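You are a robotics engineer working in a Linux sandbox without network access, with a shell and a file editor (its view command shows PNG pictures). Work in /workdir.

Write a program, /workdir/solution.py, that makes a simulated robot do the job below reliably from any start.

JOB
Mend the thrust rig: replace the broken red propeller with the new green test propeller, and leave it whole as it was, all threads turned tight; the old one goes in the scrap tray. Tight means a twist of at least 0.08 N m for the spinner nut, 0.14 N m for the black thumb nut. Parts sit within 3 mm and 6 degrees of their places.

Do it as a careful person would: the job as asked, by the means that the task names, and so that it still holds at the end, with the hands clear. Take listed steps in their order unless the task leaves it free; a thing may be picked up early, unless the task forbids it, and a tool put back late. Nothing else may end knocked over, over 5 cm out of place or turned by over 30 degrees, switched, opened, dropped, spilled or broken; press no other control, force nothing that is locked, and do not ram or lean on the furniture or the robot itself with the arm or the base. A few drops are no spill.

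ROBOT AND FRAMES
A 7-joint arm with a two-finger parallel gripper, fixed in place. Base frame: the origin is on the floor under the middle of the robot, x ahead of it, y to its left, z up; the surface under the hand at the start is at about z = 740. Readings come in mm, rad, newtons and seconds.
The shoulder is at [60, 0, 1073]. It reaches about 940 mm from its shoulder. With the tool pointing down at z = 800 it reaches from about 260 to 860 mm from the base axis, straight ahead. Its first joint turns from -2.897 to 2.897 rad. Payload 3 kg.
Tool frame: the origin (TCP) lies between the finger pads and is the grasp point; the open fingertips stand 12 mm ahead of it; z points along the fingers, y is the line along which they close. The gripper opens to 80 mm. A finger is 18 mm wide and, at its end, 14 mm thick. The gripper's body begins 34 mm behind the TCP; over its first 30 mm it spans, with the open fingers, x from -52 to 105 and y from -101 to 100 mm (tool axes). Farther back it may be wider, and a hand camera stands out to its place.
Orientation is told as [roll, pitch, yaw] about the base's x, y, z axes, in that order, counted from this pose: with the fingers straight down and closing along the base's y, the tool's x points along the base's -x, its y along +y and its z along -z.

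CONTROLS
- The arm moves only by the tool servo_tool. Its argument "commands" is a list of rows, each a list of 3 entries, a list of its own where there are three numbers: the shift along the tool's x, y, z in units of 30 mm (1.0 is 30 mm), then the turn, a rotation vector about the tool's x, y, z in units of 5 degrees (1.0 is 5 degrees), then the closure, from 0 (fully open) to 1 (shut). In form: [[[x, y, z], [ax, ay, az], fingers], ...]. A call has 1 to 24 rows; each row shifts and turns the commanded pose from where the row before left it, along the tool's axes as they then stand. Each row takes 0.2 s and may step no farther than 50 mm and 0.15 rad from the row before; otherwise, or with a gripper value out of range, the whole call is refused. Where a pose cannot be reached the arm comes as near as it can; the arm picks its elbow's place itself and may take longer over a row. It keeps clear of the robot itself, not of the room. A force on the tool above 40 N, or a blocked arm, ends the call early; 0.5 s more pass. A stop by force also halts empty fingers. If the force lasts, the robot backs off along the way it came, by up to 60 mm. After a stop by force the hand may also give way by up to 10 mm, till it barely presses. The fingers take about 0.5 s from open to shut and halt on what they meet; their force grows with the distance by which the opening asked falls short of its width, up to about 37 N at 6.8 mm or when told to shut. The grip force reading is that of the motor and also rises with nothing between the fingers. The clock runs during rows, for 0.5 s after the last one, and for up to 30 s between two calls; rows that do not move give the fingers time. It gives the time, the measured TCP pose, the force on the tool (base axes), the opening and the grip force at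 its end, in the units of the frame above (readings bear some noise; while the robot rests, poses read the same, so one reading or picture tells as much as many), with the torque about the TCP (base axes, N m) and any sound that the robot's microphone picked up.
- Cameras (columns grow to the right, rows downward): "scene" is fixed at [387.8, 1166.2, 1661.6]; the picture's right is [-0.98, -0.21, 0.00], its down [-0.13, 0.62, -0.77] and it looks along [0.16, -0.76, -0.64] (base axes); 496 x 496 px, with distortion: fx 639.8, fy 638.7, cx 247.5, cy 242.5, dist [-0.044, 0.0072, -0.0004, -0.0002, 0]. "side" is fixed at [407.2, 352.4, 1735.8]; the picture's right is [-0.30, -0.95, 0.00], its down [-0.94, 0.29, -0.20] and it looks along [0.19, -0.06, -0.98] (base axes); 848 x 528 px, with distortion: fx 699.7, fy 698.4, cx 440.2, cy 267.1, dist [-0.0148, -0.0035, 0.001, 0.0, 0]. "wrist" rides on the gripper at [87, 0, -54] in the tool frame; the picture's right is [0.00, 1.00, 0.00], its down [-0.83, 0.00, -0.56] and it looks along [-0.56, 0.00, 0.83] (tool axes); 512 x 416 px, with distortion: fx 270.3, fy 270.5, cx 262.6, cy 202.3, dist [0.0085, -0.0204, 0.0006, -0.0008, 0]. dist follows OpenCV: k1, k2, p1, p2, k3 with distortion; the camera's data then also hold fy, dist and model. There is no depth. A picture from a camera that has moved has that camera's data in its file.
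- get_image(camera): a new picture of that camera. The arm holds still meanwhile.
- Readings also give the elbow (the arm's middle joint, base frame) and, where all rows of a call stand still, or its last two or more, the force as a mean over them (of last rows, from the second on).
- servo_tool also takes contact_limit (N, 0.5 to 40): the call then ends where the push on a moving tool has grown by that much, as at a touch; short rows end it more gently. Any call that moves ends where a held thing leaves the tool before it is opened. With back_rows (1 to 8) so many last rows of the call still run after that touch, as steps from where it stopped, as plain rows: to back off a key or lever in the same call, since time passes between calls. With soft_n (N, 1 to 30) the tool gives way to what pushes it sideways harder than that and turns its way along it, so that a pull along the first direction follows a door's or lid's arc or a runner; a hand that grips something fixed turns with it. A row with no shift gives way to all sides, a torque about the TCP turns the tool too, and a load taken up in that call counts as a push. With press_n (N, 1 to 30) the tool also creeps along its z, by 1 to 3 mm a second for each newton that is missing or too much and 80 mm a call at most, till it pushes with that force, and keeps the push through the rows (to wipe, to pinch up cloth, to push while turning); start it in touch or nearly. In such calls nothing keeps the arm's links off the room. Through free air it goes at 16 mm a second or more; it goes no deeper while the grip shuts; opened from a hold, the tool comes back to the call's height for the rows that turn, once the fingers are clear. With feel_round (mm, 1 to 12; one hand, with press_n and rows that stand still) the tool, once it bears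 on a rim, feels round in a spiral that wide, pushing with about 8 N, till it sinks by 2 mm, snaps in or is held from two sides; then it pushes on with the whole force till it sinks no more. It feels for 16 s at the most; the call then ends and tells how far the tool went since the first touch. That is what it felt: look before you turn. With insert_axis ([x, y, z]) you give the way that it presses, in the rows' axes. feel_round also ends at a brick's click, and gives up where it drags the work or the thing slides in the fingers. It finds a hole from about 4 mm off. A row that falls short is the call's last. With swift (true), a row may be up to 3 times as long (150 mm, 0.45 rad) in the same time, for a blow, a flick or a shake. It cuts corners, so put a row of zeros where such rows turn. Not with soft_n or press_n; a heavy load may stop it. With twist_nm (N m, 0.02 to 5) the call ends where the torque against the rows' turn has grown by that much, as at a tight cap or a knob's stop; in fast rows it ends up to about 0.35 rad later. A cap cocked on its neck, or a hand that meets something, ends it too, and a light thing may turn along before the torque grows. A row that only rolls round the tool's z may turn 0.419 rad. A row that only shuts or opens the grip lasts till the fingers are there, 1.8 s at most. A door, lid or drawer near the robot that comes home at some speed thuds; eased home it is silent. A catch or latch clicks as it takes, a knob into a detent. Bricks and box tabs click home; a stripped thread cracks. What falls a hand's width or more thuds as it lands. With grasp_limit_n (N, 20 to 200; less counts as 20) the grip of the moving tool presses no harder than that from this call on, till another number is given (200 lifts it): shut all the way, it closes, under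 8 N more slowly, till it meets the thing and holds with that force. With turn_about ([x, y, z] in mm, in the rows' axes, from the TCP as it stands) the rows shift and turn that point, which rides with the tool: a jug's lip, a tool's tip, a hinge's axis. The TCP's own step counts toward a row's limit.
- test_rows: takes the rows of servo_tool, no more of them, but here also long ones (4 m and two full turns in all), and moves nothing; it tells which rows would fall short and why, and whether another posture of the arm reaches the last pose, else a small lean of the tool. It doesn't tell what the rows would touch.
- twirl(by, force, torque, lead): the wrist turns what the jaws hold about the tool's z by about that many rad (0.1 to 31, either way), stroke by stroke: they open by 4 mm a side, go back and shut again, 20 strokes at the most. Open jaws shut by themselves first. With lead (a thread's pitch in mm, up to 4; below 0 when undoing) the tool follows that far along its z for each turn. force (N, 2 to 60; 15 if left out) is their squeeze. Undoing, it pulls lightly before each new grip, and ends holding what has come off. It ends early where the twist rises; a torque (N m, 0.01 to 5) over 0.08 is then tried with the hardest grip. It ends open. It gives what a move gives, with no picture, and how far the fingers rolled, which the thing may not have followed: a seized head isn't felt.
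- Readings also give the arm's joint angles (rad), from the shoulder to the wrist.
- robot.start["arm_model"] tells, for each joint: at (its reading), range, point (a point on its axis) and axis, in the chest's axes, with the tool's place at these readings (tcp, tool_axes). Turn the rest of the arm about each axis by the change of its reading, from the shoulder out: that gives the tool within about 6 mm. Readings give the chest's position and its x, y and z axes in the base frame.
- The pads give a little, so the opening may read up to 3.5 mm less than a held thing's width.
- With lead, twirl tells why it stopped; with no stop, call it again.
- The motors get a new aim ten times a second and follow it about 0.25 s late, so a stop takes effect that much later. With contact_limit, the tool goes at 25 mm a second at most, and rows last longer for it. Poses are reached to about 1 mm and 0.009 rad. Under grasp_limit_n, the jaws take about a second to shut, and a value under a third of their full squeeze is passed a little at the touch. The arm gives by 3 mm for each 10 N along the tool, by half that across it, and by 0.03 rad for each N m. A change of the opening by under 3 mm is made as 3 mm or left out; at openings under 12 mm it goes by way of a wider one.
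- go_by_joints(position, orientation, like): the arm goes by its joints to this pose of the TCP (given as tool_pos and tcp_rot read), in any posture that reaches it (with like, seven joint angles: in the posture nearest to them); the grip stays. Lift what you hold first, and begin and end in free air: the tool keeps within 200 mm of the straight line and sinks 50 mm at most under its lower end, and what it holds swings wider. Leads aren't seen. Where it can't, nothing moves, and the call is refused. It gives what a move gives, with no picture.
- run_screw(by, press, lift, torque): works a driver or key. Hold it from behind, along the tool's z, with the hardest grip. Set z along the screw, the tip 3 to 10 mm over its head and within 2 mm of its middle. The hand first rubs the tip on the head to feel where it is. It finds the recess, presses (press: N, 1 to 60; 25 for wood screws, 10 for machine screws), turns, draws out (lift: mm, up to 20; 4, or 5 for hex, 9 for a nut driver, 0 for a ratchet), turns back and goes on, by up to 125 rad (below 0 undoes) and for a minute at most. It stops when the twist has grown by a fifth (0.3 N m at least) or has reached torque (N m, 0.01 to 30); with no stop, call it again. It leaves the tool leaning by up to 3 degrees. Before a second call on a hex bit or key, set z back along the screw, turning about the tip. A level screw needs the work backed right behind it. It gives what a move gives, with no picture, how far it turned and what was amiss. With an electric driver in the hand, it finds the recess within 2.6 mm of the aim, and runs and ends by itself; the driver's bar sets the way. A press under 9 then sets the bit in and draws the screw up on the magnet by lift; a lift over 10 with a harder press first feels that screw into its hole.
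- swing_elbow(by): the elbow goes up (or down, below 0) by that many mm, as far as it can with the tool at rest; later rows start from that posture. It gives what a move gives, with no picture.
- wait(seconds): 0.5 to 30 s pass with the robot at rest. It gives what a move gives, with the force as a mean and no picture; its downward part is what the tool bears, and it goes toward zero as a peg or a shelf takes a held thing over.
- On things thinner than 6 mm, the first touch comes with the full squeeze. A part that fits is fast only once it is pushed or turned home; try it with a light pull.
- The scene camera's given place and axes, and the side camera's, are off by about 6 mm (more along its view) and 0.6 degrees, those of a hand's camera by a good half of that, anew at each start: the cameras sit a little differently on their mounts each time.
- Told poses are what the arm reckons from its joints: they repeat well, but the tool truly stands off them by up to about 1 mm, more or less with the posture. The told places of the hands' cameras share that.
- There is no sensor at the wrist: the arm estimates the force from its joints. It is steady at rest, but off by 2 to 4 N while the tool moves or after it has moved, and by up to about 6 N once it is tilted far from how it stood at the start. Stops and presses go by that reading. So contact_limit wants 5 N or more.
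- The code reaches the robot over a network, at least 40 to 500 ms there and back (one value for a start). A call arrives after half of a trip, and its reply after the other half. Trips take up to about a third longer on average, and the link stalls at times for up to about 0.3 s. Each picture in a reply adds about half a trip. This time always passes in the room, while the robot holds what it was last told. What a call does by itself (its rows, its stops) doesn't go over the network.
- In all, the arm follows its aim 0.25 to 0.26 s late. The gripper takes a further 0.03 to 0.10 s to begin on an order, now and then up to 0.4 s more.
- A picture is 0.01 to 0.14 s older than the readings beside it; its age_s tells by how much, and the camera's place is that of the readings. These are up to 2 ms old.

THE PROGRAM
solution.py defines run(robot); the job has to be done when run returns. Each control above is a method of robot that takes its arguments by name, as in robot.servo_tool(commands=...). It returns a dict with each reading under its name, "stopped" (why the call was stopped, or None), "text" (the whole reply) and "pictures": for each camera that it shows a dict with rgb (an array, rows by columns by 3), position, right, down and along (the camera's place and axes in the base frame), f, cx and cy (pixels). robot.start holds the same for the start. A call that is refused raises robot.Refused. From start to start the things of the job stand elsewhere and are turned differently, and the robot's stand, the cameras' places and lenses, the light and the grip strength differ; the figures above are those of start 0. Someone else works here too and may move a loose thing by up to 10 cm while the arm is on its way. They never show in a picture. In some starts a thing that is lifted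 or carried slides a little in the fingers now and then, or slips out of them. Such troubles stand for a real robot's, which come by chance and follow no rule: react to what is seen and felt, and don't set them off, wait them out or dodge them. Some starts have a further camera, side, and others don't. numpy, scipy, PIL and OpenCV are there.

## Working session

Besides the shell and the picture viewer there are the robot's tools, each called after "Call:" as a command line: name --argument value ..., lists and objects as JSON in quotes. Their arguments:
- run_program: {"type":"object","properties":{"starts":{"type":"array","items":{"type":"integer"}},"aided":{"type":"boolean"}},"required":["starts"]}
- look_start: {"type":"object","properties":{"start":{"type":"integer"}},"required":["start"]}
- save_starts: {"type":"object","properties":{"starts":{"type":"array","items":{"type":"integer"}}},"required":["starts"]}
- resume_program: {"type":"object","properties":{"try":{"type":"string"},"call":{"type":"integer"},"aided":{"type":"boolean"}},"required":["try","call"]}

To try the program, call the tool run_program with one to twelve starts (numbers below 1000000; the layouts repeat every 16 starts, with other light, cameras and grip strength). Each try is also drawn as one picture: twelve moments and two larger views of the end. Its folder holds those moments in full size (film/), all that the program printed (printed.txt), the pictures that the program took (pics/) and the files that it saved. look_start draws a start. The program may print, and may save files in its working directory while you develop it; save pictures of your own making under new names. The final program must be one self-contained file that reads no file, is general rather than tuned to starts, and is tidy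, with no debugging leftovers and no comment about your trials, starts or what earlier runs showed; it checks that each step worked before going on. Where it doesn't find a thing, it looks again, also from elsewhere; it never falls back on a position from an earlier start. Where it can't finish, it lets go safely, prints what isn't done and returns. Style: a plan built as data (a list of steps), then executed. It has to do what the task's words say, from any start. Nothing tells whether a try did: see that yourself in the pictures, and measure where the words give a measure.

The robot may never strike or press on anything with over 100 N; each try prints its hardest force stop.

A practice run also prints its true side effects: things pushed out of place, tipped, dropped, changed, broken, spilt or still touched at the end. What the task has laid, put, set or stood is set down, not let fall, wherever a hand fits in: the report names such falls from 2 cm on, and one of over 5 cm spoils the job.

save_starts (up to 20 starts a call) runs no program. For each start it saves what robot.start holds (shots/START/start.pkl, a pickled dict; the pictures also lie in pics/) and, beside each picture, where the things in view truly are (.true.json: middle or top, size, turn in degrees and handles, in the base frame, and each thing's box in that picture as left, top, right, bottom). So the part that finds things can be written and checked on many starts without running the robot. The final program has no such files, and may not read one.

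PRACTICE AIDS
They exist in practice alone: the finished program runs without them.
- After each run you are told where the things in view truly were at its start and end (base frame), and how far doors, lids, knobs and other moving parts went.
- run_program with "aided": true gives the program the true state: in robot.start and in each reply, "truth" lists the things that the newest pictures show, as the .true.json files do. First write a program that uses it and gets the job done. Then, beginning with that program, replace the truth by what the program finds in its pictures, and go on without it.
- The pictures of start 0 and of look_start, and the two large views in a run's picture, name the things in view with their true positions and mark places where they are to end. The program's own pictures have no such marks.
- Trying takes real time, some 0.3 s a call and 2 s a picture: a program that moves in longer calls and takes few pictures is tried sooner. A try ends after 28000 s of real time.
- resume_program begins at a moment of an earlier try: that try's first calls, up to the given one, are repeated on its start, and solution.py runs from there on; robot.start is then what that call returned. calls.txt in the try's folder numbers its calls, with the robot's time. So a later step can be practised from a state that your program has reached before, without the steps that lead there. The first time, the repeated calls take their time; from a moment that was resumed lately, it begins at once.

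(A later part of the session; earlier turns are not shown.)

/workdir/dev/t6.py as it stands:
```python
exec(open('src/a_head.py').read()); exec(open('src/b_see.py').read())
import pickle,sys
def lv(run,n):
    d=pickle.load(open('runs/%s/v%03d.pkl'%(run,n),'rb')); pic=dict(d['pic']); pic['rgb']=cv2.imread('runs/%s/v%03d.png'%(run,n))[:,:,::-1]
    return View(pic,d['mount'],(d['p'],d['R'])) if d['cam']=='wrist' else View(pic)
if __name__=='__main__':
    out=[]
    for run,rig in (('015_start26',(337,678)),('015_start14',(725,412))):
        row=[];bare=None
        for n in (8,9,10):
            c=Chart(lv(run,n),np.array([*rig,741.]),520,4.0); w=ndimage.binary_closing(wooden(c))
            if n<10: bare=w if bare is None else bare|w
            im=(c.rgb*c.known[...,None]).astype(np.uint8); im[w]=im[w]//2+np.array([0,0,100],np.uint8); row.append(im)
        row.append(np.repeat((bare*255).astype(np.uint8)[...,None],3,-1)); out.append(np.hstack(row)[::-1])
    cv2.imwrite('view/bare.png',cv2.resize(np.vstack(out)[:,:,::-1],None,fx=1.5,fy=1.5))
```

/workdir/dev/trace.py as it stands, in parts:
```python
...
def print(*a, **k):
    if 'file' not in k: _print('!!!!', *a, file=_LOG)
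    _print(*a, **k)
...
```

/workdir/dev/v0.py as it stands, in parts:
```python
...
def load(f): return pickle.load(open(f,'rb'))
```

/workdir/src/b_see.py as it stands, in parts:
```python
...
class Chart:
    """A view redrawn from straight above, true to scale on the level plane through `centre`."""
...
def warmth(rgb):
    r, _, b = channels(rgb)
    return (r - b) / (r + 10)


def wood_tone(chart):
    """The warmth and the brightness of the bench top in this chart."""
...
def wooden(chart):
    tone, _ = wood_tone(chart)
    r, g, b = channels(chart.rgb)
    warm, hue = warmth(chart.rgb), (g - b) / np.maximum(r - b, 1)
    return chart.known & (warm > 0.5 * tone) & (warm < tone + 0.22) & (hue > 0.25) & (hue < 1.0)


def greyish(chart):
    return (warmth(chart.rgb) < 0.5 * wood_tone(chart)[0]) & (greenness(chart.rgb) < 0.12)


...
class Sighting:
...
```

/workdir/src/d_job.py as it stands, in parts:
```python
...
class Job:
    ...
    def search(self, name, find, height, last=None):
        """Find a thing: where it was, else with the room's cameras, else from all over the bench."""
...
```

Call:
run_program --starts '[8,2,7,11,15,4,10,20,21,22,23,27]' --aided true

```text
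start 8: the program ran to its end; ended at 1059 s after 547 calls; force stops 1, the hardest at 40 N; side effects: none; picture: runs/017_start8/film.png
truly, at the start (base frame, mm): green test propeller middle [593.0, 330.0, 762.0], turned -79.0 degrees; propeller guard middle [433.0, 592.0, 850.0], turned -45.0 degrees; spinner nut middle [433.0, 592.0, 826.0], turned -45.0 degrees; black thumb nut middle [491.0, 534.0, 850.0], turned -45.0 degrees; black thumb nut middle [375.0, 650.0, 850.0], turned -45.0 degrees; broken red propeller middle [435.0, 603.0, 811.0], turned -100.0 degrees; scrap tray top [707.0, 410.0, 744.0], turned -45.0 degrees
truly, at the end (base frame, mm): green test propeller middle [433.0, 592.0, 811.0], turned -100.0 degrees; propeller guard middle [433.0, 592.0, 850.0], turned -45.0 degrees; spinner nut middle [433.0, 592.0, 826.0], turned 163.0 degrees; black thumb nut middle [491.0, 534.0, 850.0], turned 171.0 degrees; black thumb nut middle [375.0, 650.0, 850.0], turned -77.0 degrees; broken red propeller middle [694.0, 411.0, 748.0], turned -44.0 degrees; scrap tray top [707.0, 410.0, 744.0], turned -45.0 degrees; propeller peg middle [593.0, 330.0, 753.0], turned -79.0 degrees; timer battery middle [219.0, 700.0, 751.0], turned -37.0 degrees
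take off the spinner nut: stopped in row 13: the force on the tool passed its limit at 40 N (the readings are from after the stop); the commanded pose is now the measured one
The rig is mended.

start 2: the program ran to its end; ended at 1197 s after 586 calls; force stops 0; side effects: none; picture: runs/017_start2/film.png
truly, at the start (base frame, mm): green test propeller middle [630.0, 231.0, 762.0], turned -81.0 degrees; propeller guard middle [725.0, 412.0, 850.0], turned -90.0 degrees; spinner nut middle [725.0, 412.0, 826.0], turned -90.0 degrees; black thumb nut middle [725.0, 330.0, 850.0], turned -90.0 degrees; black thumb nut middle [725.0, 494.0, 850.0], turned -90.0 degrees; broken red propeller middle [734.0, 418.0, 811.0], turned -145.0 degrees; scrap tray top [790.0, 90.0, 744.0], turned -90.0 degrees
truly, at the end (base frame, mm): green test propeller middle [725.0, 411.0, 811.0], turned -145.0 degrees; propeller guard middle [725.0, 411.0, 850.0], turned -90.0 degrees; spinner nut middle [725.0, 412.0, 826.0], turned 150.0 degrees; black thumb nut middle [725.0, 330.0, 850.0], turned -130.0 degrees; black thumb nut middle [725.0, 494.0, 850.0], turned -92.0 degrees; broken red propeller middle [782.0, 102.0, 748.0], turned -92.0 degrees; scrap tray top [790.0, 90.0, 744.0], turned -90.0 degrees; propeller peg middle [630.0, 231.0, 753.0], turned -81.0 degrees
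take off the near thumb nut: stopped in row 20: the held thing left the tool; the commanded pose is now the measured one
The rig is mended.

start 7: the program ran to its end; ended at 836 s after 458 calls; force stops 0; side effects: none; picture: runs/017_start7/film.png
truly, at the start (base frame, mm): green test propeller middle [595.0, 191.0, 762.0], turned -122.0 degrees; propeller guard middle [675.0, 462.0, 850.0], turned -90.0 degrees; spinner nut middle [675.0, 462.0, 826.0], turned -90.0 degrees; black thumb nut middle [675.0, 380.0, 850.0], turned -90.0 degrees; black thumb nut middle [675.0, 544.0, 850.0], turned -90.0 degrees; broken red propeller middle [684.0, 468.0, 811.0], turned -145.0 degrees; scrap tray top [729.0, 216.0, 744.0], turned -102.0 degrees
truly, at the end (base frame, mm): green test propeller middle [675.0, 462.0, 811.0], turned -145.0 degrees; propeller guard middle [675.0, 461.0, 850.0], turned -90.0 degrees; spinner nut middle [675.0, 462.0, 826.0], turned -159.0 degrees; black thumb nut middle [527.0, 305.0, 746.0], turned -176.0 degrees; black thumb nut middle [448.0, 618.0, 746.0], turned -179.0 degrees; broken red propeller middle [723.0, 229.0, 748.0], turned -101.0 degrees; scrap tray top [729.0, 216.0, 744.0], turned -102.0 degrees; propeller peg middle [595.0, 191.0, 753.0], turned -122.0 degrees; scrap tray middle [729.0, 216.0, 755.0], turned -102.0 degrees; timer battery middle [600.0, 690.0, 751.0], turned -82.0 degrees; thrust rig leaflet middle [960.0, 309.0, 873.0], turned -94.0 degrees
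put the guard on its posts: stopped in row 3: the held thing left the tool; the commanded pose is now the measured one
screw the near thumb nut on tight: the near thumb nut is not where it was seen
screw the near thumb nut on tight: the near thumb nut is not where it was seen
screw the near thumb nut on tight: the near thumb nut is not where it was seen
screw the near thumb nut on tight: the near thumb nut is not where it was seen
screw the near thumb nut on tight: the near thumb nut is not where it was seen
Stopped at "screw the near thumb nut on tight": 5 tries failed.
Not done: screw the near thumb nut on tight; screw the far thumb nut on tight; check the guard; take the hand clear.

start 11: the program ran to its end; ended at 1164 s after 637 calls; force stops 0; side effects: none; picture: runs/017_start11/film.png
truly, at the start (base frame, mm): green test propeller middle [522.0, 187.0, 762.0], turned -116.0 degrees; propeller guard middle [625.0, 412.0, 850.0], turned -90.0 degrees; spinner nut middle [625.0, 412.0, 826.0], turned -90.0 degrees; black thumb nut middle [625.0, 330.0, 850.0], turned -90.0 degrees; black thumb nut middle [625.0, 494.0, 850.0], turned -90.0 degrees; broken red propeller middle [634.0, 418.0, 811.0], turned -145.0 degrees; scrap tray top [690.0, 90.0, 744.0], turned -90.0 degrees; propeller peg middle [522.0, 187.0, 753.0], turned -116.0 degrees; scrap tray middle [690.0, 90.0, 755.0], turned -90.0 degrees
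truly, at the end (base frame, mm): green test propeller middle [625.0, 412.0, 811.0], turned -145.0 degrees; propeller guard middle [625.0, 411.0, 850.0], turned -90.0 degrees; spinner nut middle [625.0, 412.0, 826.0], turned -93.0 degrees; black thumb nut middle [625.0, 330.0, 850.0], turned -134.0 degrees; black thumb nut middle [625.0, 494.0, 850.0], turned -160.0 degrees; broken red propeller middle [680.0, 103.0, 748.0], turned -93.0 degrees; scrap tray top [690.0, 90.0, 744.0], turned -90.0 degrees; propeller peg middle [522.0, 187.0, 753.0], turned -116.0 degrees; scrap tray middle [690.0, 90.0, 755.0], turned -90.0 degrees
screw the spinner nut on tight: the spinner nut is not where it was seen
screw the far thumb nut on tight: stopped in row 4: the force on the tool changed by as much as was asked; the commanded pose now lies on the row's line, as far along as the tool got
The rig is mended.

start 15: the program ran to its end; ended at 1319 s after 582 calls; force stops 0; side effects: none; picture: runs/017_start15/film.png
truly, at the start (base frame, mm): green test propeller middle [500.0, 397.0, 762.0], turned -36.0 degrees; propeller guard middle [363.0, 663.0, 850.0], turned -45.0 degrees; spinner nut middle [363.0, 663.0, 826.0], turned -45.0 degrees; black thumb nut middle [421.0, 605.0, 850.0], turned -45.0 degrees; black thumb nut middle [305.0, 721.0, 850.0], turned -45.0 degrees; broken red propeller middle [365.0, 674.0, 811.0], turned -100.0 degrees; scrap tray top [636.0, 481.0, 744.0], turned -45.0 degrees; propeller peg middle [500.0, 397.0, 753.0], turned -36.0 degrees
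truly, at the end (base frame, mm): green test propeller middle [363.0, 662.0, 811.0], turned -100.0 degrees; propeller guard middle [362.0, 662.0, 850.0], turned -45.0 degrees; spinner nut middle [363.0, 663.0, 826.0], turned -102.0 degrees; black thumb nut middle [421.0, 605.0, 850.0], turned 180.0 degrees; black thumb nut middle [305.0, 721.0, 850.0], turned -75.0 degrees; broken red propeller middle [620.0, 479.0, 748.0], turned -45.0 degrees; scrap tray top [636.0, 481.0, 744.0], turned -45.0 degrees; propeller peg middle [500.0, 397.0, 753.0], turned -36.0 degrees
screw the near thumb nut on tight: the near thumb nut is not where it was seen
The rig is mended.

start 4: the program ran to its end; ended at 1201 s after 573 calls; force stops 0; side effects: none; picture: runs/017_start4/film.png
truly, at the start (base frame, mm): green test propeller middle [528.0, 253.0, 762.0], turned -72.0 degrees; propeller guard middle [675.0, 462.0, 850.0], turned -90.0 degrees; spinner nut middle [675.0, 462.0, 826.0], turned -90.0 degrees; black thumb nut middle [675.0, 380.0, 850.0], turned -90.0 degrees; black thumb nut middle [675.0, 544.0, 850.0], turned -90.0 degrees; broken red propeller middle [684.0, 468.0, 811.0], turned -145.0 degrees; scrap tray top [740.0, 140.0, 744.0], turned -90.0 degrees; propeller peg middle [528.0, 253.0, 753.0], turned -72.0 degrees
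truly, at the end (base frame, mm): green test propeller middle [675.0, 463.0, 811.0], turned -145.0 degrees; propeller guard middle [674.0, 462.0, 850.0], turned -90.0 degrees; spinner nut middle [675.0, 462.0, 826.0], turned 130.0 degrees; black thumb nut middle [675.0, 380.0, 850.0], turned -131.0 degrees; black thumb nut middle [675.0, 544.0, 850.0], turned -125.0 degrees; broken red propeller middle [731.0, 153.0, 748.0], turned -93.0 degrees; scrap tray top [740.0, 140.0, 744.0], turned -90.0 degrees; propeller peg middle [528.0, 253.0, 753.0], turned -72.0 degrees; scrap tray middle [740.0, 140.0, 755.0], turned -90.0 degrees
screw the far thumb nut on tight: the far thumb nut is not where it was seen
The rig is mended.

start 10: the program ran to its end; ended at 1159 s after 567 calls; force stops 1, the hardest at 40 N; side effects: none; picture: runs/017_start10/film.png
truly, at the start (base frame, mm): green test propeller middle [334.0, 398.0, 762.0], turned -70.0 degrees; propeller guard middle [292.0, 663.0, 850.0], turned -45.0 degrees; spinner nut middle [292.0, 663.0, 826.0], turned -45.0 degrees; black thumb nut middle [350.0, 605.0, 850.0], turned -45.0 degrees; black thumb nut middle [234.0, 721.0, 850.0], turned -45.0 degrees; broken red propeller middle [294.0, 674.0, 811.0], turned -100.0 degrees; scrap tray top [566.0, 481.0, 744.0], turned -45.0 degrees; propeller peg middle [334.0, 398.0, 753.0], turned -70.0 degrees
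truly, at the end (base frame, mm): green test propeller middle [292.0, 662.0, 811.0], turned -100.0 degrees; propeller guard middle [292.0, 662.0, 850.0], turned -45.0 degrees; spinner nut middle [292.0, 663.0, 826.0], turned -140.0 degrees; black thumb nut middle [350.0, 605.0, 850.0], turned -80.0 degrees; black thumb nut middle [234.0, 721.0, 850.0], turned -86.0 degrees; broken red propeller middle [551.0, 481.0, 748.0], turned -45.0 degrees; scrap tray top [566.0, 481.0, 744.0], turned -45.0 degrees; propeller peg middle [334.0, 398.0, 753.0], turned -70.0 degrees
screw the far thumb nut on tight: stopped in row 5: the force on the tool passed its limit at 40 N (the readings are from after the stop); the commanded pose is now the measured one
The rig is mended.

start 20: the program ran to its end; ended at 1248 s after 565 calls; force stops 0; side effects: none; picture: runs/017_start20/film.png
truly, at the start (base frame, mm): green test propeller middle [528.0, 253.0, 762.0], turned -72.0 degrees; propeller guard middle [675.0, 462.0, 850.0], turned -90.0 degrees; spinner nut middle [675.0, 462.0, 826.0], turned -90.0 degrees; black thumb nut middle [675.0, 380.0, 850.0], turned -90.0 degrees; black thumb nut middle [675.0, 544.0, 850.0], turned -90.0 degrees; broken red propeller middle [684.0, 468.0, 811.0], turned -145.0 degrees; scrap tray top [740.0, 140.0, 744.0], turned -90.0 degrees; propeller peg middle [528.0, 253.0, 753.0], turned -72.0 degrees
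truly, at the end (base frame, mm): green test propeller middle [676.0, 462.0, 811.0], turned -145.0 degrees; propeller guard middle [675.0, 461.0, 850.0], turned -90.0 degrees; spinner nut middle [675.0, 462.0, 826.0], turned 163.0 degrees; black thumb nut middle [675.0, 380.0, 850.0], turned -136.0 degrees; black thumb nut middle [675.0, 544.0, 850.0], turned -79.0 degrees; broken red propeller middle [732.0, 152.0, 748.0], turned -93.0 degrees; scrap tray top [740.0, 140.0, 744.0], turned -90.0 degrees; propeller peg middle [528.0, 253.0, 753.0], turned -72.0 degrees; scrap tray middle [740.0, 140.0, 755.0], turned -90.0 degrees
The rig is mended.

start 21: the program ran to its end; ended at 751 s after 358 calls; force stops 0; side effects: none; picture: runs/017_start21/film.png
truly, at the start (base frame, mm): green test propeller middle [651.0, 120.0, 762.0], turned -92.0 degrees; propeller guard middle [725.0, 412.0, 850.0], turned -90.0 degrees; spinner nut middle [725.0, 412.0, 826.0], turned -90.0 degrees; black thumb nut middle [725.0, 330.0, 850.0], turned -90.0 degrees; black thumb nut middle [725.0, 494.0, 850.0], turned -90.0 degrees; broken red propeller middle [734.0, 418.0, 811.0], turned -145.0 degrees; scrap tray top [790.0, 90.0, 744.0], turned -90.0 degrees
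truly, at the end (base frame, mm): green test propeller middle [725.0, 412.0, 811.0], turned -145.0 degrees; propeller guard middle [524.0, 412.0, 751.0], turned -90.0 degrees; spinner nut middle [485.0, 255.0, 750.0], turned 174.0 degrees; black thumb nut middle [578.0, 255.0, 746.0], turned -177.0 degrees; black thumb nut middle [513.0, 573.0, 746.0], turned -152.0 degrees; broken red propeller middle [782.0, 102.0, 748.0], turned -93.0 degrees; scrap tray top [790.0, 90.0, 744.0], turned -90.0 degrees; timer cover middle [798.0, 642.0, 758.0], turned 0.0 degrees; thrust rig leaflet middle [993.0, 225.0, 873.0], turned -81.0 degrees; timer battery middle [650.0, 640.0, 751.0], turned -82.0 degrees; propeller peg middle [650.0, 120.0, 753.0], turned -92.0 degrees; scrap tray middle [790.0, 90.0, 755.0], turned -90.0 degrees
screw the spinner nut on tight: the jaws did not get the spinner nut
screw the spinner nut on tight: the jaws did not get the spinner nut
screw the spinner nut on tight: the jaws did not get the spinner nut
screw the spinner nut on tight: the jaws did not get the spinner nut
screw the spinner nut on tight: the jaws did not get the spinner nut
Stopped at "screw the spinner nut on tight": 5 tries failed.
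Not done: screw the spinner nut on tight; put the guard on its posts; screw the near thumb nut on tight; screw the far thumb nut on tight; check the guard; take the hand clear.

start 22: the program ran to its end; ended at 760 s after 357 calls; force stops 0; side effects: none; picture: runs/017_start22/film.png
truly, at the start (base frame, mm): green test propeller middle [660.0, 73.0, 762.0], turned -91.0 degrees; propeller guard middle [725.0, 412.0, 850.0], turned -90.0 degrees; spinner nut middle [725.0, 412.0, 826.0], turned -90.0 degrees; black thumb nut middle [725.0, 330.0, 850.0], turned -90.0 degrees; black thumb nut middle [725.0, 494.0, 850.0], turned -90.0 degrees; broken red propeller middle [734.0, 418.0, 811.0], turned -145.0 degrees; scrap tray top [790.0, 90.0, 744.0], turned -90.0 degrees
truly, at the end (base frame, mm): green test propeller middle [660.0, 73.0, 762.0], turned -91.0 degrees; propeller guard middle [526.0, 412.0, 751.0], turned -90.0 degrees; spinner nut middle [509.0, 571.0, 750.0], turned 163.0 degrees; black thumb nut middle [657.0, 208.0, 746.0], turned -180.0 degrees; black thumb nut middle [577.0, 255.0, 746.0], turned 174.0 degrees; broken red propeller middle [765.0, 387.0, 752.0], turned 178.0 degrees; scrap tray top [790.0, 90.0, 744.0], turned -90.0 degrees; thrust rig leaflet middle [1030.0, 345.0, 873.0], turned -89.0 degrees; timer cover middle [798.0, 642.0, 758.0], turned 0.0 degrees; timer battery middle [650.0, 640.0, 751.0], turned -82.0 degrees; scrap tray middle [790.0, 90.0, 755.0], turned -90.0 degrees; propeller peg middle [660.0, 73.0, 753.0], turned -91.0 degrees
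put the red propeller in the scrap tray: stopped in row 8: the held thing left the tool; the commanded pose is now the measured one
put the red propeller in the scrap tray: the red propeller is not to be seen
put the red propeller in the scrap tray: the red propeller is not to be seen
put the red propeller in the scrap tray: the red propeller is not to be seen
put the red propeller in the scrap tray: the red propeller is not where it was seen
Stopped at "put the red propeller in the scrap tray": 5 tries failed.
Not done: put the red propeller in the scrap tray; put the green propeller on the shaft; screw the spinner nut on tight; put the guard on its posts; screw the near thumb nut on tight; screw the far thumb nut on tight; check the guard; take the hand clear.

start 23: the program ran to its end; ended at 1046 s after 573 calls; force stops 0; side effects: none; picture: runs/017_start23/film.png
truly, at the start (base frame, mm): green test propeller middle [595.0, 191.0, 762.0], turned -122.0 degrees; propeller guard middle [675.0, 462.0, 850.0], turned -90.0 degrees; spinner nut middle [675.0, 462.0, 826.0], turned -90.0 degrees; black thumb nut middle [675.0, 380.0, 850.0], turned -90.0 degrees; black thumb nut middle [675.0, 544.0, 850.0], turned -90.0 degrees; broken red propeller middle [684.0, 468.0, 811.0], turned -145.0 degrees; scrap tray top [729.0, 216.0, 744.0], turned -102.0 degrees
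truly, at the end (base frame, mm): green test propeller middle [675.0, 462.0, 811.0], turned -145.0 degrees; propeller guard middle [674.0, 462.0, 850.0], turned -90.0 degrees; spinner nut middle [675.0, 462.0, 826.0], turned -150.0 degrees; black thumb nut middle [675.0, 380.0, 850.0], turned 162.0 degrees; black thumb nut middle [675.0, 544.0, 850.0], turned -119.0 degrees; broken red propeller middle [722.0, 231.0, 748.0], turned -101.0 degrees; scrap tray top [729.0, 216.0, 744.0], turned -102.0 degrees; propeller peg middle [595.0, 191.0, 753.0], turned -122.0 degrees; scrap tray middle [729.0, 216.0, 755.0], turned -102.0 degrees
screw the near thumb nut on tight: the near thumb nut is not where it was seen
screw the near thumb nut on tight: the near thumb nut is not where it was seen
The rig is mended.

start 27: the program ran to its end; ended at 1198 s after 535 calls; force stops 0; side effects: none; picture: runs/017_start27/film.png
truly, at the start (base frame, mm): green test propeller middle [522.0, 187.0, 762.0], turned -116.0 degrees; propeller guard middle [625.0, 412.0, 850.0], turned -90.0 degrees; spinner nut middle [625.0, 412.0, 826.0], turned -90.0 degrees; black thumb nut middle [625.0, 330.0, 850.0], turned -90.0 degrees; black thumb nut middle [625.0, 494.0, 850.0], turned -90.0 degrees; broken red propeller middle [634.0, 418.0, 811.0], turned -145.0 degrees; scrap tray top [690.0, 90.0, 744.0], turned -90.0 degrees; propeller peg middle [522.0, 187.0, 753.0], turned -116.0 degrees
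truly, at the end (base frame, mm): green test propeller middle [625.0, 412.0, 811.0], turned -145.0 degrees; propeller guard middle [624.0, 413.0, 850.0], turned -90.0 degrees; spinner nut middle [625.0, 412.0, 826.0], turned -93.0 degrees; black thumb nut middle [625.0, 330.0, 850.0], turned -127.0 degrees; black thumb nut middle [625.0, 494.0, 850.0], turned 169.0 degrees; broken red propeller middle [681.0, 103.0, 748.0], turned -93.0 degrees; scrap tray top [690.0, 90.0, 744.0], turned -90.0 degrees; propeller peg middle [522.0, 187.0, 753.0], turned -116.0 degrees; scrap tray middle [690.0, 90.0, 755.0], turned -90.0 degrees
The rig is mended.
```

```bash
cd /workdir && cat dev/around.sh dev/seg.sh; echo; grep -nE '####|!!!!' runs/017_start7/log.txt; dev/seg.sh 017_start7 '#### screw the near' '!!!!' 230 | head -40
```

```text
#!/bin/bash
# around.sh run pattern before after width
grep -B$3 -A$4 -E "$2" /workdir/runs/$1/log.txt | sed 's/  */ /g;s/<take_off//;s/<screw_on//;s/Sighting(place=//g;s/, length=0.0, width=0.0//;s/\(\.[0-9][0-9]\)[0-9]\+/\1/g;s/stopped in row/STOP/;s/the force on the tool changed by.*/(contact)/;s/the torque grew.*/(twist)/;s/; the commanded pose is now[^|]*//;s/(.p guard[^)]*),\? \?//' | cut -c1-${5:-190}
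#!/bin/bash
# seg.sh run from to
sed -n "/$2/,/$3/p" /workdir/runs/$1/log.txt | sed 's/  */ /g;s/<take_off//;s/<screw_on//;s/Sighting(place=//g;s/, length=0.0, width=0.0//;s/\(\.[0-9][0-9]\)[0-9]\+/\1/g;s/stopped in row/STOP/;s/the force on the tool changed by.*/(contact)/;s/the torque grew.*/(twist)/' | cut -c1-${4:-190}

2:#### find the rig t=0
9:#### measure the rig t=6
32:#### survey the bench t=31
51:#### take off the near thumb nut t=47
121:#### take off the far thumb nut t=162
199:#### take off the guard t=288
221:#### take off the spinner nut t=320
291:#### put the red propeller in the scrap tray t=438
324:#### put the green propeller on the shaft t=479
372:#### screw the spinner nut on tight t=536
461:#### put the guard on its posts t=679
482:!!!! put the guard on its posts: stopped in row 3: the held thing left the tool; the commanded pose is now the measured one
523:#### screw the near thumb nut on tight t=754
531:!!!! screw the near thumb nut on tight: the near thumb nut is not where it was seen
542:!!!! screw the near thumb nut on tight: the near thumb nut is not where it was seen
553:!!!! screw the near thumb nut on tight: the near thumb nut is not where it was seen
564:!!!! screw the near thumb nut on tight: the near thumb nut is not where it was seen
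575:!!!! screw the near thumb nut on tight: the near thumb nut is not where it was seen
582:!!!! Stopped at "screw the near thumb nut on tight": 5 tries failed.
583:!!!! Not done: screw the near thumb nut on tight; screw the far thumb nut on tight; check the guard; take the hand clear.
#### screw the near thumb nut on tight t=754
 416 757.1 travel<look_at<search [504.2 290.2 930.6] y0.58 [0.1 0.5] F [ 1.4 -0.3 0.3] Tz 0.00 op 31.2 g 0.1 
 417 757.1 v079 look<look_at<search wrist [('black thu', [527, 305, 746], -176, 0)]
 = find_nuts [([528.2 , 305.04, 747.7 ]), yaw=-2.68, score=(1.0), length=(19.23), width=(18.78))]
 418 759.5 travel<look_at<come_close [534.6 299. 905.5] y2.38 [ 0.1 -0.1] F [-0.9 -0.1 0.5] Tz -0.03 op 31.2 g 0.1 
 419 764.5 creep<travel<look_at conta=12 [535. 298.9 801.2] y2.38 [ 0. -0.1] F [ 1. -0.6 -0.7] Tz 0.07 op 31.2 g 0.1 
 420 764.5 v080 look<look_at<come_close wrist [('black thu', [527, 305, 746], -176, 0)]
 = find_nuts []
!!!! screw the near thumb nut on tight: the near thumb nut is not where it was seen
```

```bash
cd /workdir && dev/seg.sh 017_start21 '#### screw the spinner' 'zzz' 230 | head -50
```

```text
#### screw the spinner nut on tight t=657
 297 661.0 travel<look_at<search [461.2 241.9 931.1] y0.55 [-0.1 0.2] F [ 0.8 0.4 -0.4] Tz -0.09 op 27.8 g 0.0 
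 298 661.0 v056 look<look_at<search wrist [('spinner n', [485, 255, 750], 174, 0)]
 = find_nuts []
 299 661.0 v057 look<hints<search side [('spinner n', [485, 255, 750], 174, 0)]
 = find_nuts [([931.89, 17.7 , 758. ]), yaw=1.82, score=(0.67), length=(25.23), width=(4.81)), ([756.33, 517.29, 758. ]), yaw=2.89, score=(1.0), length=(8.24), 
 300 666.6 travel<look_at<search [735. 500.5 931.7] y0.63 [ 6.6 -9. ] F [-1.1 0.4 -0.5] Tz -0.03 op 27.8 g 0.1 
 301 666.6 v058 look<look_at<search wrist [('green tes', [725, 412, 811], -145, 0)]
 = find_nuts [([798.78, 408.49, 758. ]), yaw=1.85, score=(0.88), length=(24.46), width=(16.50))]
 302 669.6 travel<look_at<search [775. 395.4 931.4] y0.51 [ 2.1 -3.7] F [ 0.4 0.2 -1.7] Tz -0.07 op 27.8 g 0.2 
 303 669.6 v059 look<look_at<search wrist [('green tes', [725, 412, 811], -145, 0)]
 = find_nuts [([900.63, 293.02, 758. ]), yaw=1.87, score=(0.61), length=(12.46), width=(6.39)), ([906.65, 294.47, 758. ]), yaw=1.67, score=(0.61), length=(12.3
 304 671.7 travel<look_at<search [774.8 404.9 931.7] y0.51 [ 2.7 -4.8] F [ 1.2 -1.1 -0.3] Tz -0.11 op 27.8 g 0.0 
 305 671.7 v060 look<look_at<search wrist [('green tes', [725, 412, 811], -145, 0)]
 = find_nuts [([883.25, 275.32, 754.85]), yaw=1.69, score=(0.67), length=(15.00), width=(7.56)), ([799.78, 418.26, 754.85]), yaw=1.55, score=(1.0), length=(15.54), 
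 306 674.2 grab_nut<hold<centre_nut [774.9 404.9 931.5] y0.51 [ 2.8 -4.7] F [ 1.2 -1.1 -0.4] Tz -0.11 op 31.0 g 0.0 
 307 676.9 travel<grab_nut<hold [775.4 405.6 930.5] y3.17 [ 2.3 -4.5] F [ 0.5 -0.4 -0.5] Tz 0.00 op 31.0 g 0.1 out of reach, approached as far as the arm can: row 8 (row 8: the arm is stretched; short by 3.0 mm and 0.03 
 308 678.6 creep<travel<grab_nut conta=12 [776.7 404.9 921.7] y3.17 [ 2.4 -4.5] F [ 0.4 -1.6 -1.3] Tz -0.08 op 31.0 g 0.2 out of reach, approached as far as the arm can: row 3 (row 3: the arm is stretched; short by 6.0 mm and 0.0 
 309 680.1 creep<travel<grab_nut conta=12 [778.4 404.6 912.3] y3.17 [ 2.4 -4.5] F [-0.2 -0.1 -0.6] Tz -0.07 op 31.0 g 0.1 out of reach, approached as far as the arm can: row 3 (row 3: the arm is stretched; short by 6.0 mm and 0.0 
 310 681.6 grip<shut_on<grab_nut grasp=200 [778.5 404.5 912.2] y3.17 [ 2.4 -4.5] F [ 0.2 -0.1 -0.6] Tz 0.04 op 0.0 g 36.4 
!!!! screw the spinner nut on tight: the jaws did not get the spinner nut
 311 681.6 v061 look wrist [('green tes', [725, 412, 811], -145, 0)]
 312 683.7 recover [778.5 404.5 912.2] y3.17 [ 2.4 -4.5] F [ 0.3 -0.2 -0.6] Tz 0.02 op 29.9 g 0.0 
 313 686.4 travel<look_at<search [775.9 405.3 930.7] y0.52 [ 3.2 -5.1] F [-1.2 0.1 -0.8] Tz 0.01 op 29.9 g 0.1 
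 314 686.4 v062 look<look_at<search wrist [('green tes', [725, 412, 811], -145, 0)]
 = find_nuts [([798.2, 417.3, 758. ]), yaw=1.55, score=(1.0), length=(15.06), width=(5.48)), ([742.51, 563.98, 758. ]), yaw=1.12, score=(0.88), length=(17.33), w
 315 688.6 travel<look_at<search [774.7 403.5 931.4] y0.51 [ 2.9 -4.7] F [0.9 0. 0.6] Tz 0.17 op 29.9 g 0.1 
 316 688.6 v063 look<look_at<search wrist [('green tes', [725, 412, 811], -145, 0)]
 = find_nuts [([799.81, 418.39, 754.85]), yaw=1.56, score=(1.0), length=(15.49), width=(5.55))]
 317 690.6 grab_nut<hold<centre_nut [774.7 403.5 931.5] y0.51 [ 2.9 -4.7] F [ 0.9 -0. 0.6] Tz 0.18 op 29.9 g 0.1 
 318 693.3 travel<grab_nut<hold [774.8 404.1 930.1] y3.27 [ 2.5 -3.9] F [ 1.1 -1. -0.9] Tz -0.02 op 29.9 g 0.2 out of reach, approached as far as the arm can: row 8 (row 8: the arm is stretched; short by 3.0 mm and 0.01 
 319 694.8 creep<travel<grab_nut conta=12 [776.4 403.6 920.4] y3.26 [ 2.4 -3.9] F [-0.3 0.2 -0.3] Tz -0.03 op 29.9 g 0.0 out of reach, approached as far as the arm can: row 3 (row 3: the arm is stretched; short by 6.0 mm and 0.0 r
 320 696.3 creep<travel<grab_nut conta=12 [777. 402.2 911. ] y3.27 [ 2.4 -3.9] F [0.5 0.4 0.5] Tz -0.10 op 29.9 g 0.1 out of reach, approached as far as the arm can: row 3 (row 3: the arm is stretched; short by 6.0 mm and 0.0 ra
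 321 697.9 grip<shut_on<grab_nut grasp=200 [777. 402.3 911.1] y3.27 [ 2.4 -3.9] F [0.5 0.4 0.5] Tz -0.11 op 0.0 g 36.5 
!!!! screw the spinner nut on tight: the jaws did not get the spinner nut
 322 697.9 v064 look wrist [('green tes', [725, 412, 811], -145, 0)]
 323 700.2 recover [777. 402.3 911.1] y3.27 [ 2.4 -3.9] F [0.5 0.4 0.5] Tz -0.10 op 29.9 g 0.1 
 324 702.9 travel<look_at<search [775.8 405.7 931.5] y0.51 [ 2.9 -5.3] F [ 0.7 -0.5 -0.9] Tz -0.07 op 29.9 g 0.0 
 325 702.9 v065 look<look_at<search wrist [('green tes', [725, 412, 811], -145, 0)]
 = find_nuts [([798.04, 417.27, 758. ]), yaw=1.53, score=(1.0), length=(15.62), width=(5.84))]
 326 705.0 travel<look_at<search [774.7 403.6 930.9] y0.51 [ 2.6 -4.8] F [ 0. 0.8 -0.8] Tz 0.06 op 29.9 g 0.1 
 327 705.0 v066 look<look_at<search wrist [('green tes', [725, 412, 811], -145, 0)]
 = find_nuts [([799.72, 418.38, 754.85]), yaw=1.55, score=(1.0), length=(15.04), width=(6.07))]
 328 707.0 grab_nut<hold<centre_nut [774.6 403.6 930.9] y0.51 [ 2.6 -4.8] F [ 0.1 0.7 -0.8] Tz 0.07 op 29.9 g 0.1 
 329 709.6 travel<grab_nut<hold [775.5 404. 929.9] y3.17 [ 2.4 -4. ] F [ 0.4 -0.8 -0.1] Tz -0.10 op 29.9 g 0.0 out of reach, approached as far as the arm can: row 8 (row 8: the arm is stretched; short by 3.0 mm and 0.01 
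 330 711.1 creep<travel<grab_nut conta=12 [776.4 403.4 920.4] y3.17 [ 2.4 -3.9] F [ 0.8 -0.2 0.1] Tz 0.19 op 29.9 g 0.0 out of reach, approached as far as the arm can: row 3 (row 3: the arm is stretched; short by 6.0 mm and 0.0 ra
 331 712.6 creep<travel<grab_nut conta=12 [777.7 402.9 910.6] y3.17 [ 2.4 -4.1] F [-0.1 -1.1 0.3] Tz -0.13 op 29.9 g 0.1 out of reach, approached as far as the arm can: row 3 (row 3: the arm is stretched; short by 6.0 mm and 0.0 r
 332 714.1 grip<shut_on<grab_nut grasp=200 [777.7 402.8 910.6] y3.17 [ 2.4 -4.1] F [-0.1 -1.1 0.4] Tz -0.14 op 0.0 g 36.1 
!!!! screw the spinner nut on tight: the jaws did not get the spinner nut
 333 714.1 v067 look wrist [('green tes', [725, 412, 811], -145, 0)]
```

```bash
cd /workdir && cat dev/mont.py; python dev/mont.py view/a.png 2 1.5 runs/017_start7/v079.png runs/017_start7/v080.png runs/017_start21/v056.png runs/017_start21/v057.png
```

```text
import sys,cv2,numpy as np
# usage: mont.py out cols scale files...
out,cols,sc=sys.argv[1],int(sys.argv[2]),float(sys.argv[3])
ims=[]
for f in sys.argv[4:]:
    crop=None
    if '@' in f: f,crop=f.split('@'); crop=list(map(int,crop.split(',')))
    im=cv2.imread(f)
    if crop: im=im[crop[1]:crop[3],crop[0]:crop[2]]
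    im=cv2.resize(im,None,fx=sc,fy=sc,interpolation=cv2.INTER_CUBIC if sc>1 else cv2.INTER_AREA)
    cv2.putText(im,f.split('/')[-1][:-4],(3,14),0,0.5,(255,0,255),1)
    ims.append(im)
h=max(i.shape[0] for i in ims);w=max(i.shape[1] for i in ims)
ims=[cv2.copyMakeBorder(i,0,h-i.shape[0],0,w-i.shape[1],0) for i in ims]
while len(ims)%cols: ims.append(np.zeros_like(ims[0]))
cv2.imwrite(out,np.vstack([np.hstack(ims[i:i+cols]) for i in range(0,len(ims),cols)]))
```

View /workdir/view/a.png

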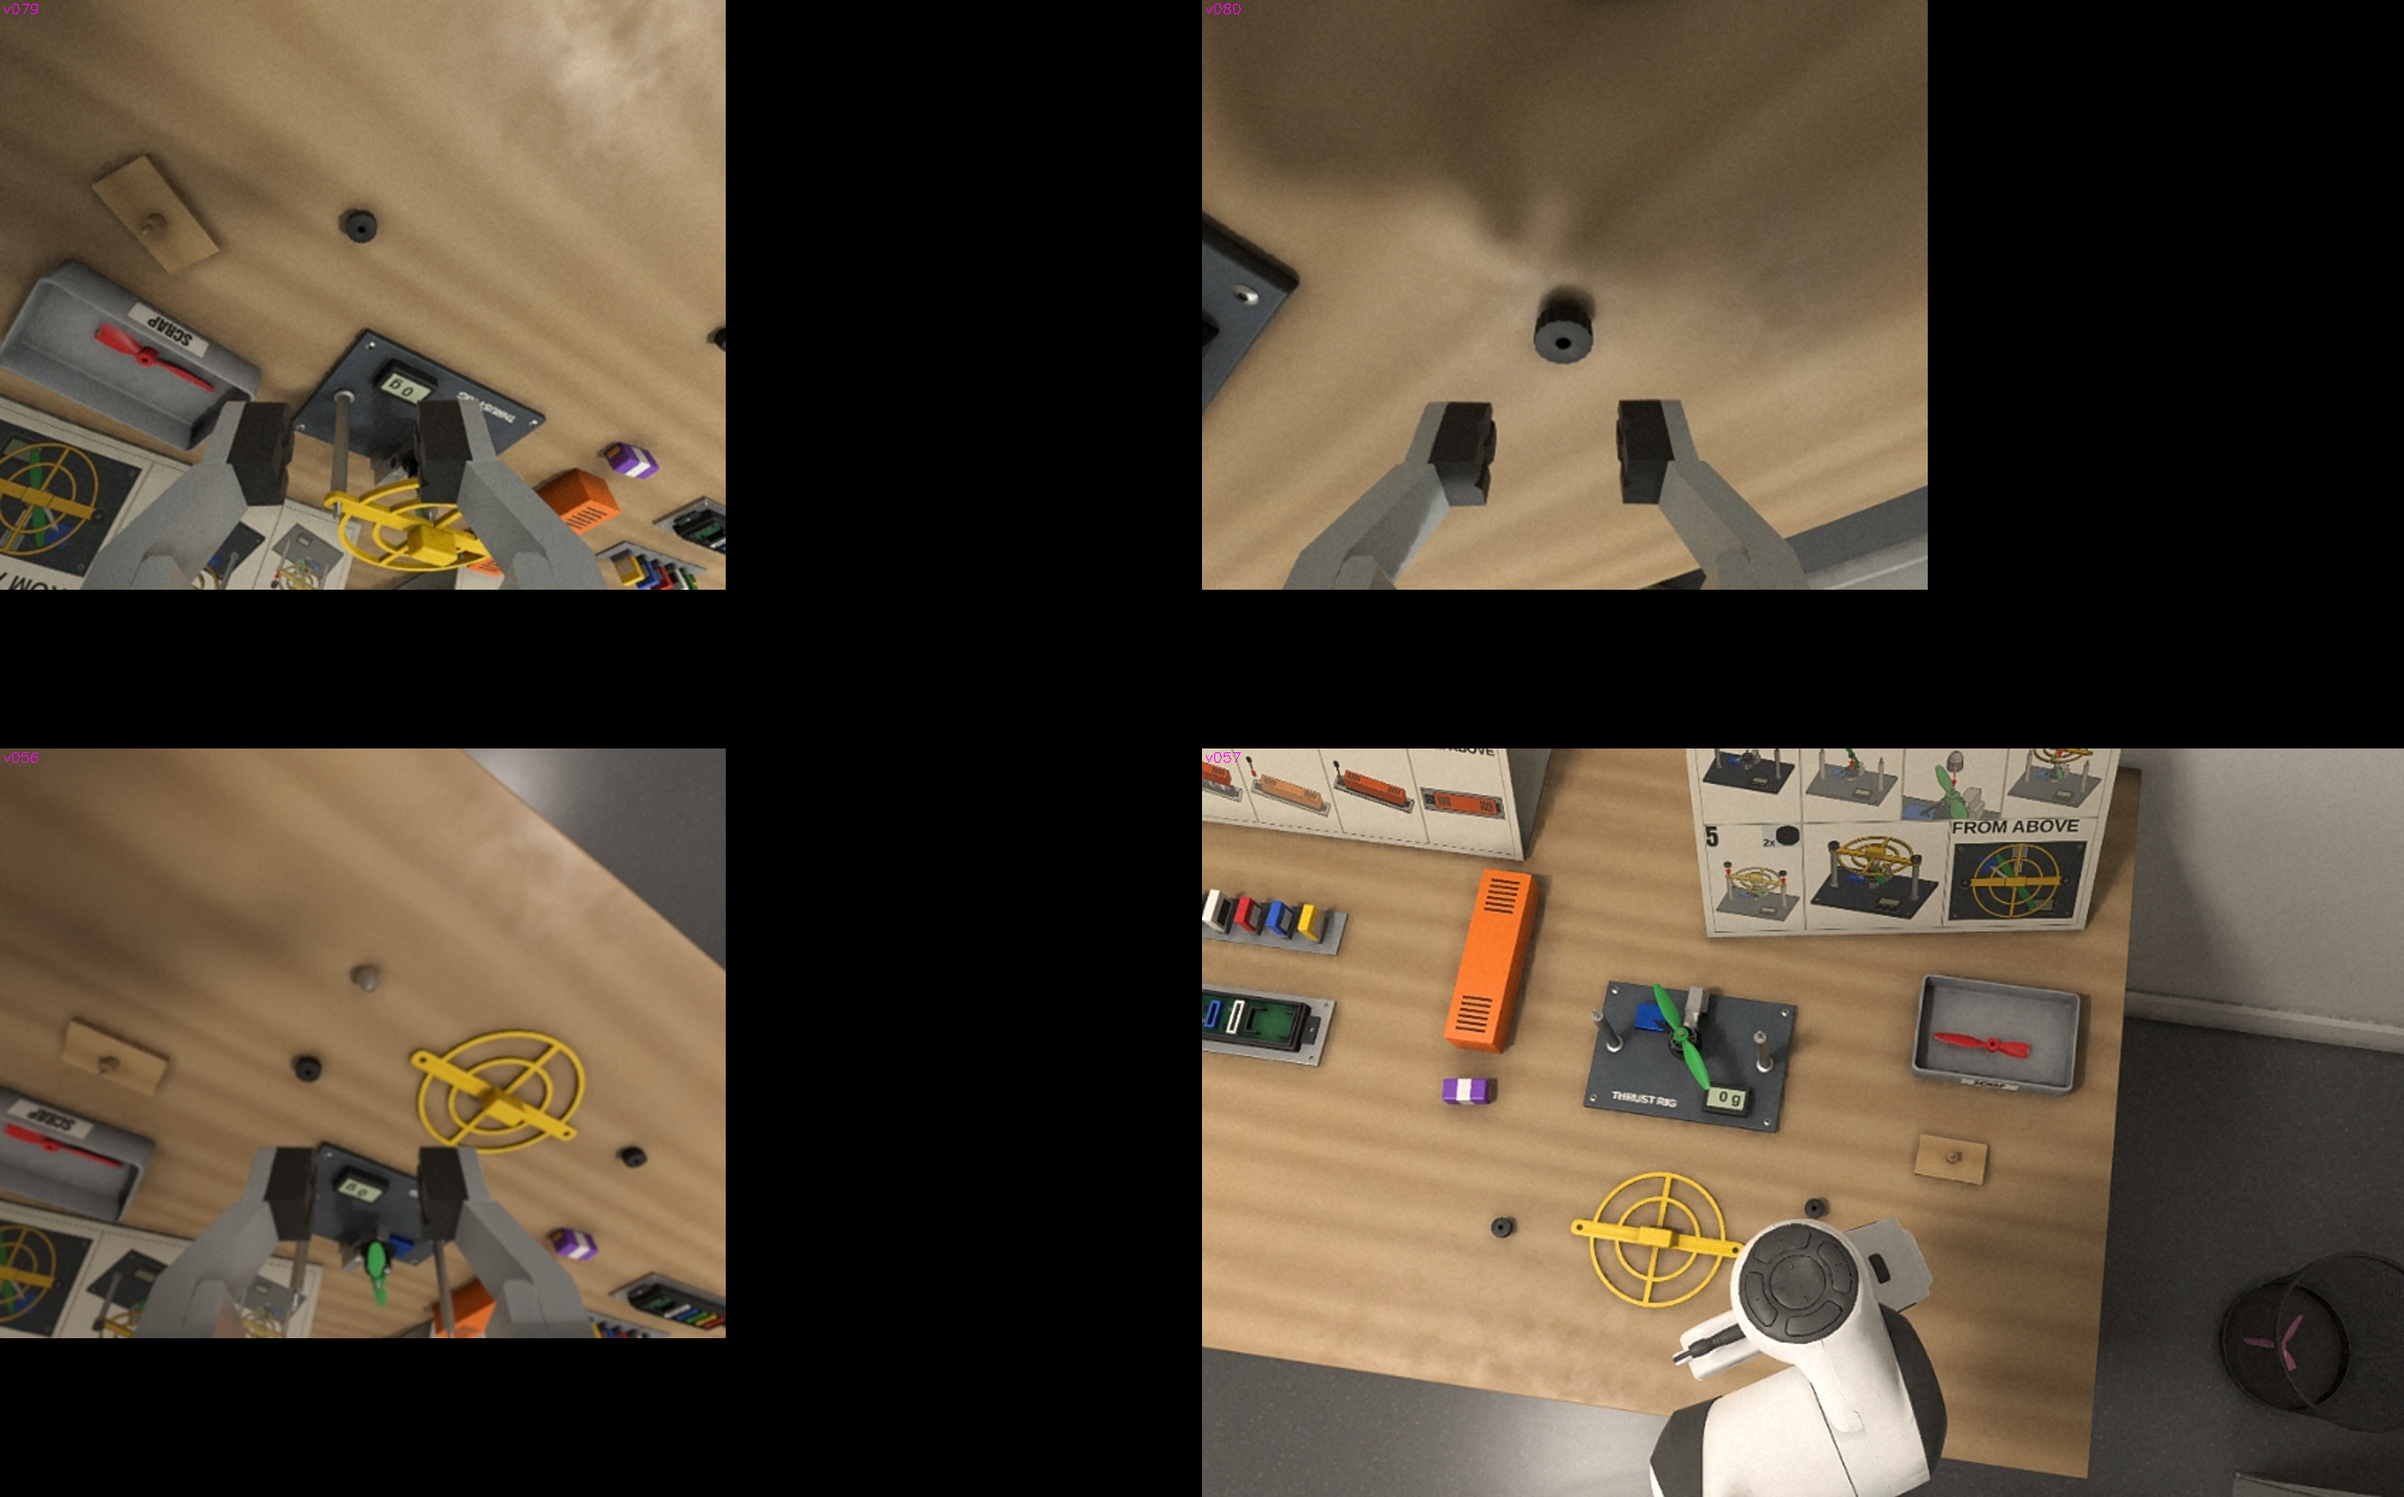

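```bash
cd /workdir && cat > dev/lib.py <<'E'
exec(open('dev/t6.py').read().split("if __name__")[0])
import re,glob,os
np.set_printoptions(precision=2, suppress=True, linewidth=200)
def rig_of(run):
    L=open('runs/%s/log.txt'%run).read().split('\n')
    cal=[l for l in L if '= calibrate' in l][-1]
    m=re.search(r'place=\(\[([^\]]*)\]\), yaw=\(?([-\d.]+)',cal)
    return Sighting(np.array([float(x) for x in m.group(1).split(',')]),float(m.group(2)))
def truth(run,n): return pickle.load(open('runs/%s/v%03d.pkl'%(run,n),'rb'))['truth'] or []
E
cat > /tmp/t.py <<'E'
exec(open('dev/lib.py').read())
out=[]
for run,n,c in (('017_start7',80,[528,305,747.7]),('017_start21',56,[485,255,757.])):
    v=lv(run,n); c=np.array(c); ch=Chart(v,c,40,0.25)
    print(wood_tone(Chart(v,c,60,.5)),wood_tone(Chart(v,c,150,.5)))
    W=warmth(ch.rgb); L=ch.rgb.max(-1)
    print((W[160,::10]*100).astype(int)); print(L[160,::10].astype(int))
    print((W[::10,160]*100).astype(int)); print(L[::10,160].astype(int))
    g=lambda a:np.repeat(np.clip(a,0,255).astype(np.uint8)[...,None],3,-1)
    out.append(np.hstack([ch.rgb.astype(np.uint8),g(W*400),g(greyish(ch)*255),g(wooden(ch)*255)]))
cv2.imwrite('view/a.png',np.vstack(out)[:,:,::-1])
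E
python /tmp/t.py
```

```text
(0.3338889479637146, 151.3251953125) (0.3557080030441284, 120.96435546875)
[33 32 32 31 31 30 30 29 30 29 30 13  3  4  5  2  6  3  6 17 33 21 26 27 28 29 32 32 31 31 30 31 31]
[171 173 172 174 174 179 177 180 177 172 166  67  68  71  71  74  74  76  75  29  22 114 157 164 159 157 153 155 162 162 164 168 170]
[37 37 36 35 33 31 29 30 30 31 28 27 30 18  4  6  6  5  6  6  5 12 30 30 30 29 30 30 30 30 30 31 30]
[113 116 121 125 130 140 144 144 141 134  88  56  20  22  67  71  74  66  75  80  77  71 153 157 168 167 168 162 168 167 165 169 163]
(0.4047764837741852, 147.109375) (0.4097868800163269, 143.37744140625)
[40 40 39 38 39 39 40 40 40 41 40 42 40 33 21 17 17 27 39 39 40 40 40 41 41 39 40 40 40 40 40 41 40]
[147 149 147 147 146 147 145 142 139 128 118 102 100 110 115 115 114 112 119 132 134 137 138 141 143 143 144 143 145 146 148 148 151]
[41 40 40 40 41 40 40 39 39 39 39 40 39 40 37 25 17 17 35 38 38 38 38 38 38 38 38 39 38 38 38 38 37]
[134 135 140 139 139 140 142 143 141 138 129  93  77  90  94  97 114 133 117 139 144 145 153 156 154 157 156 158 157 157 156 157 157]
```

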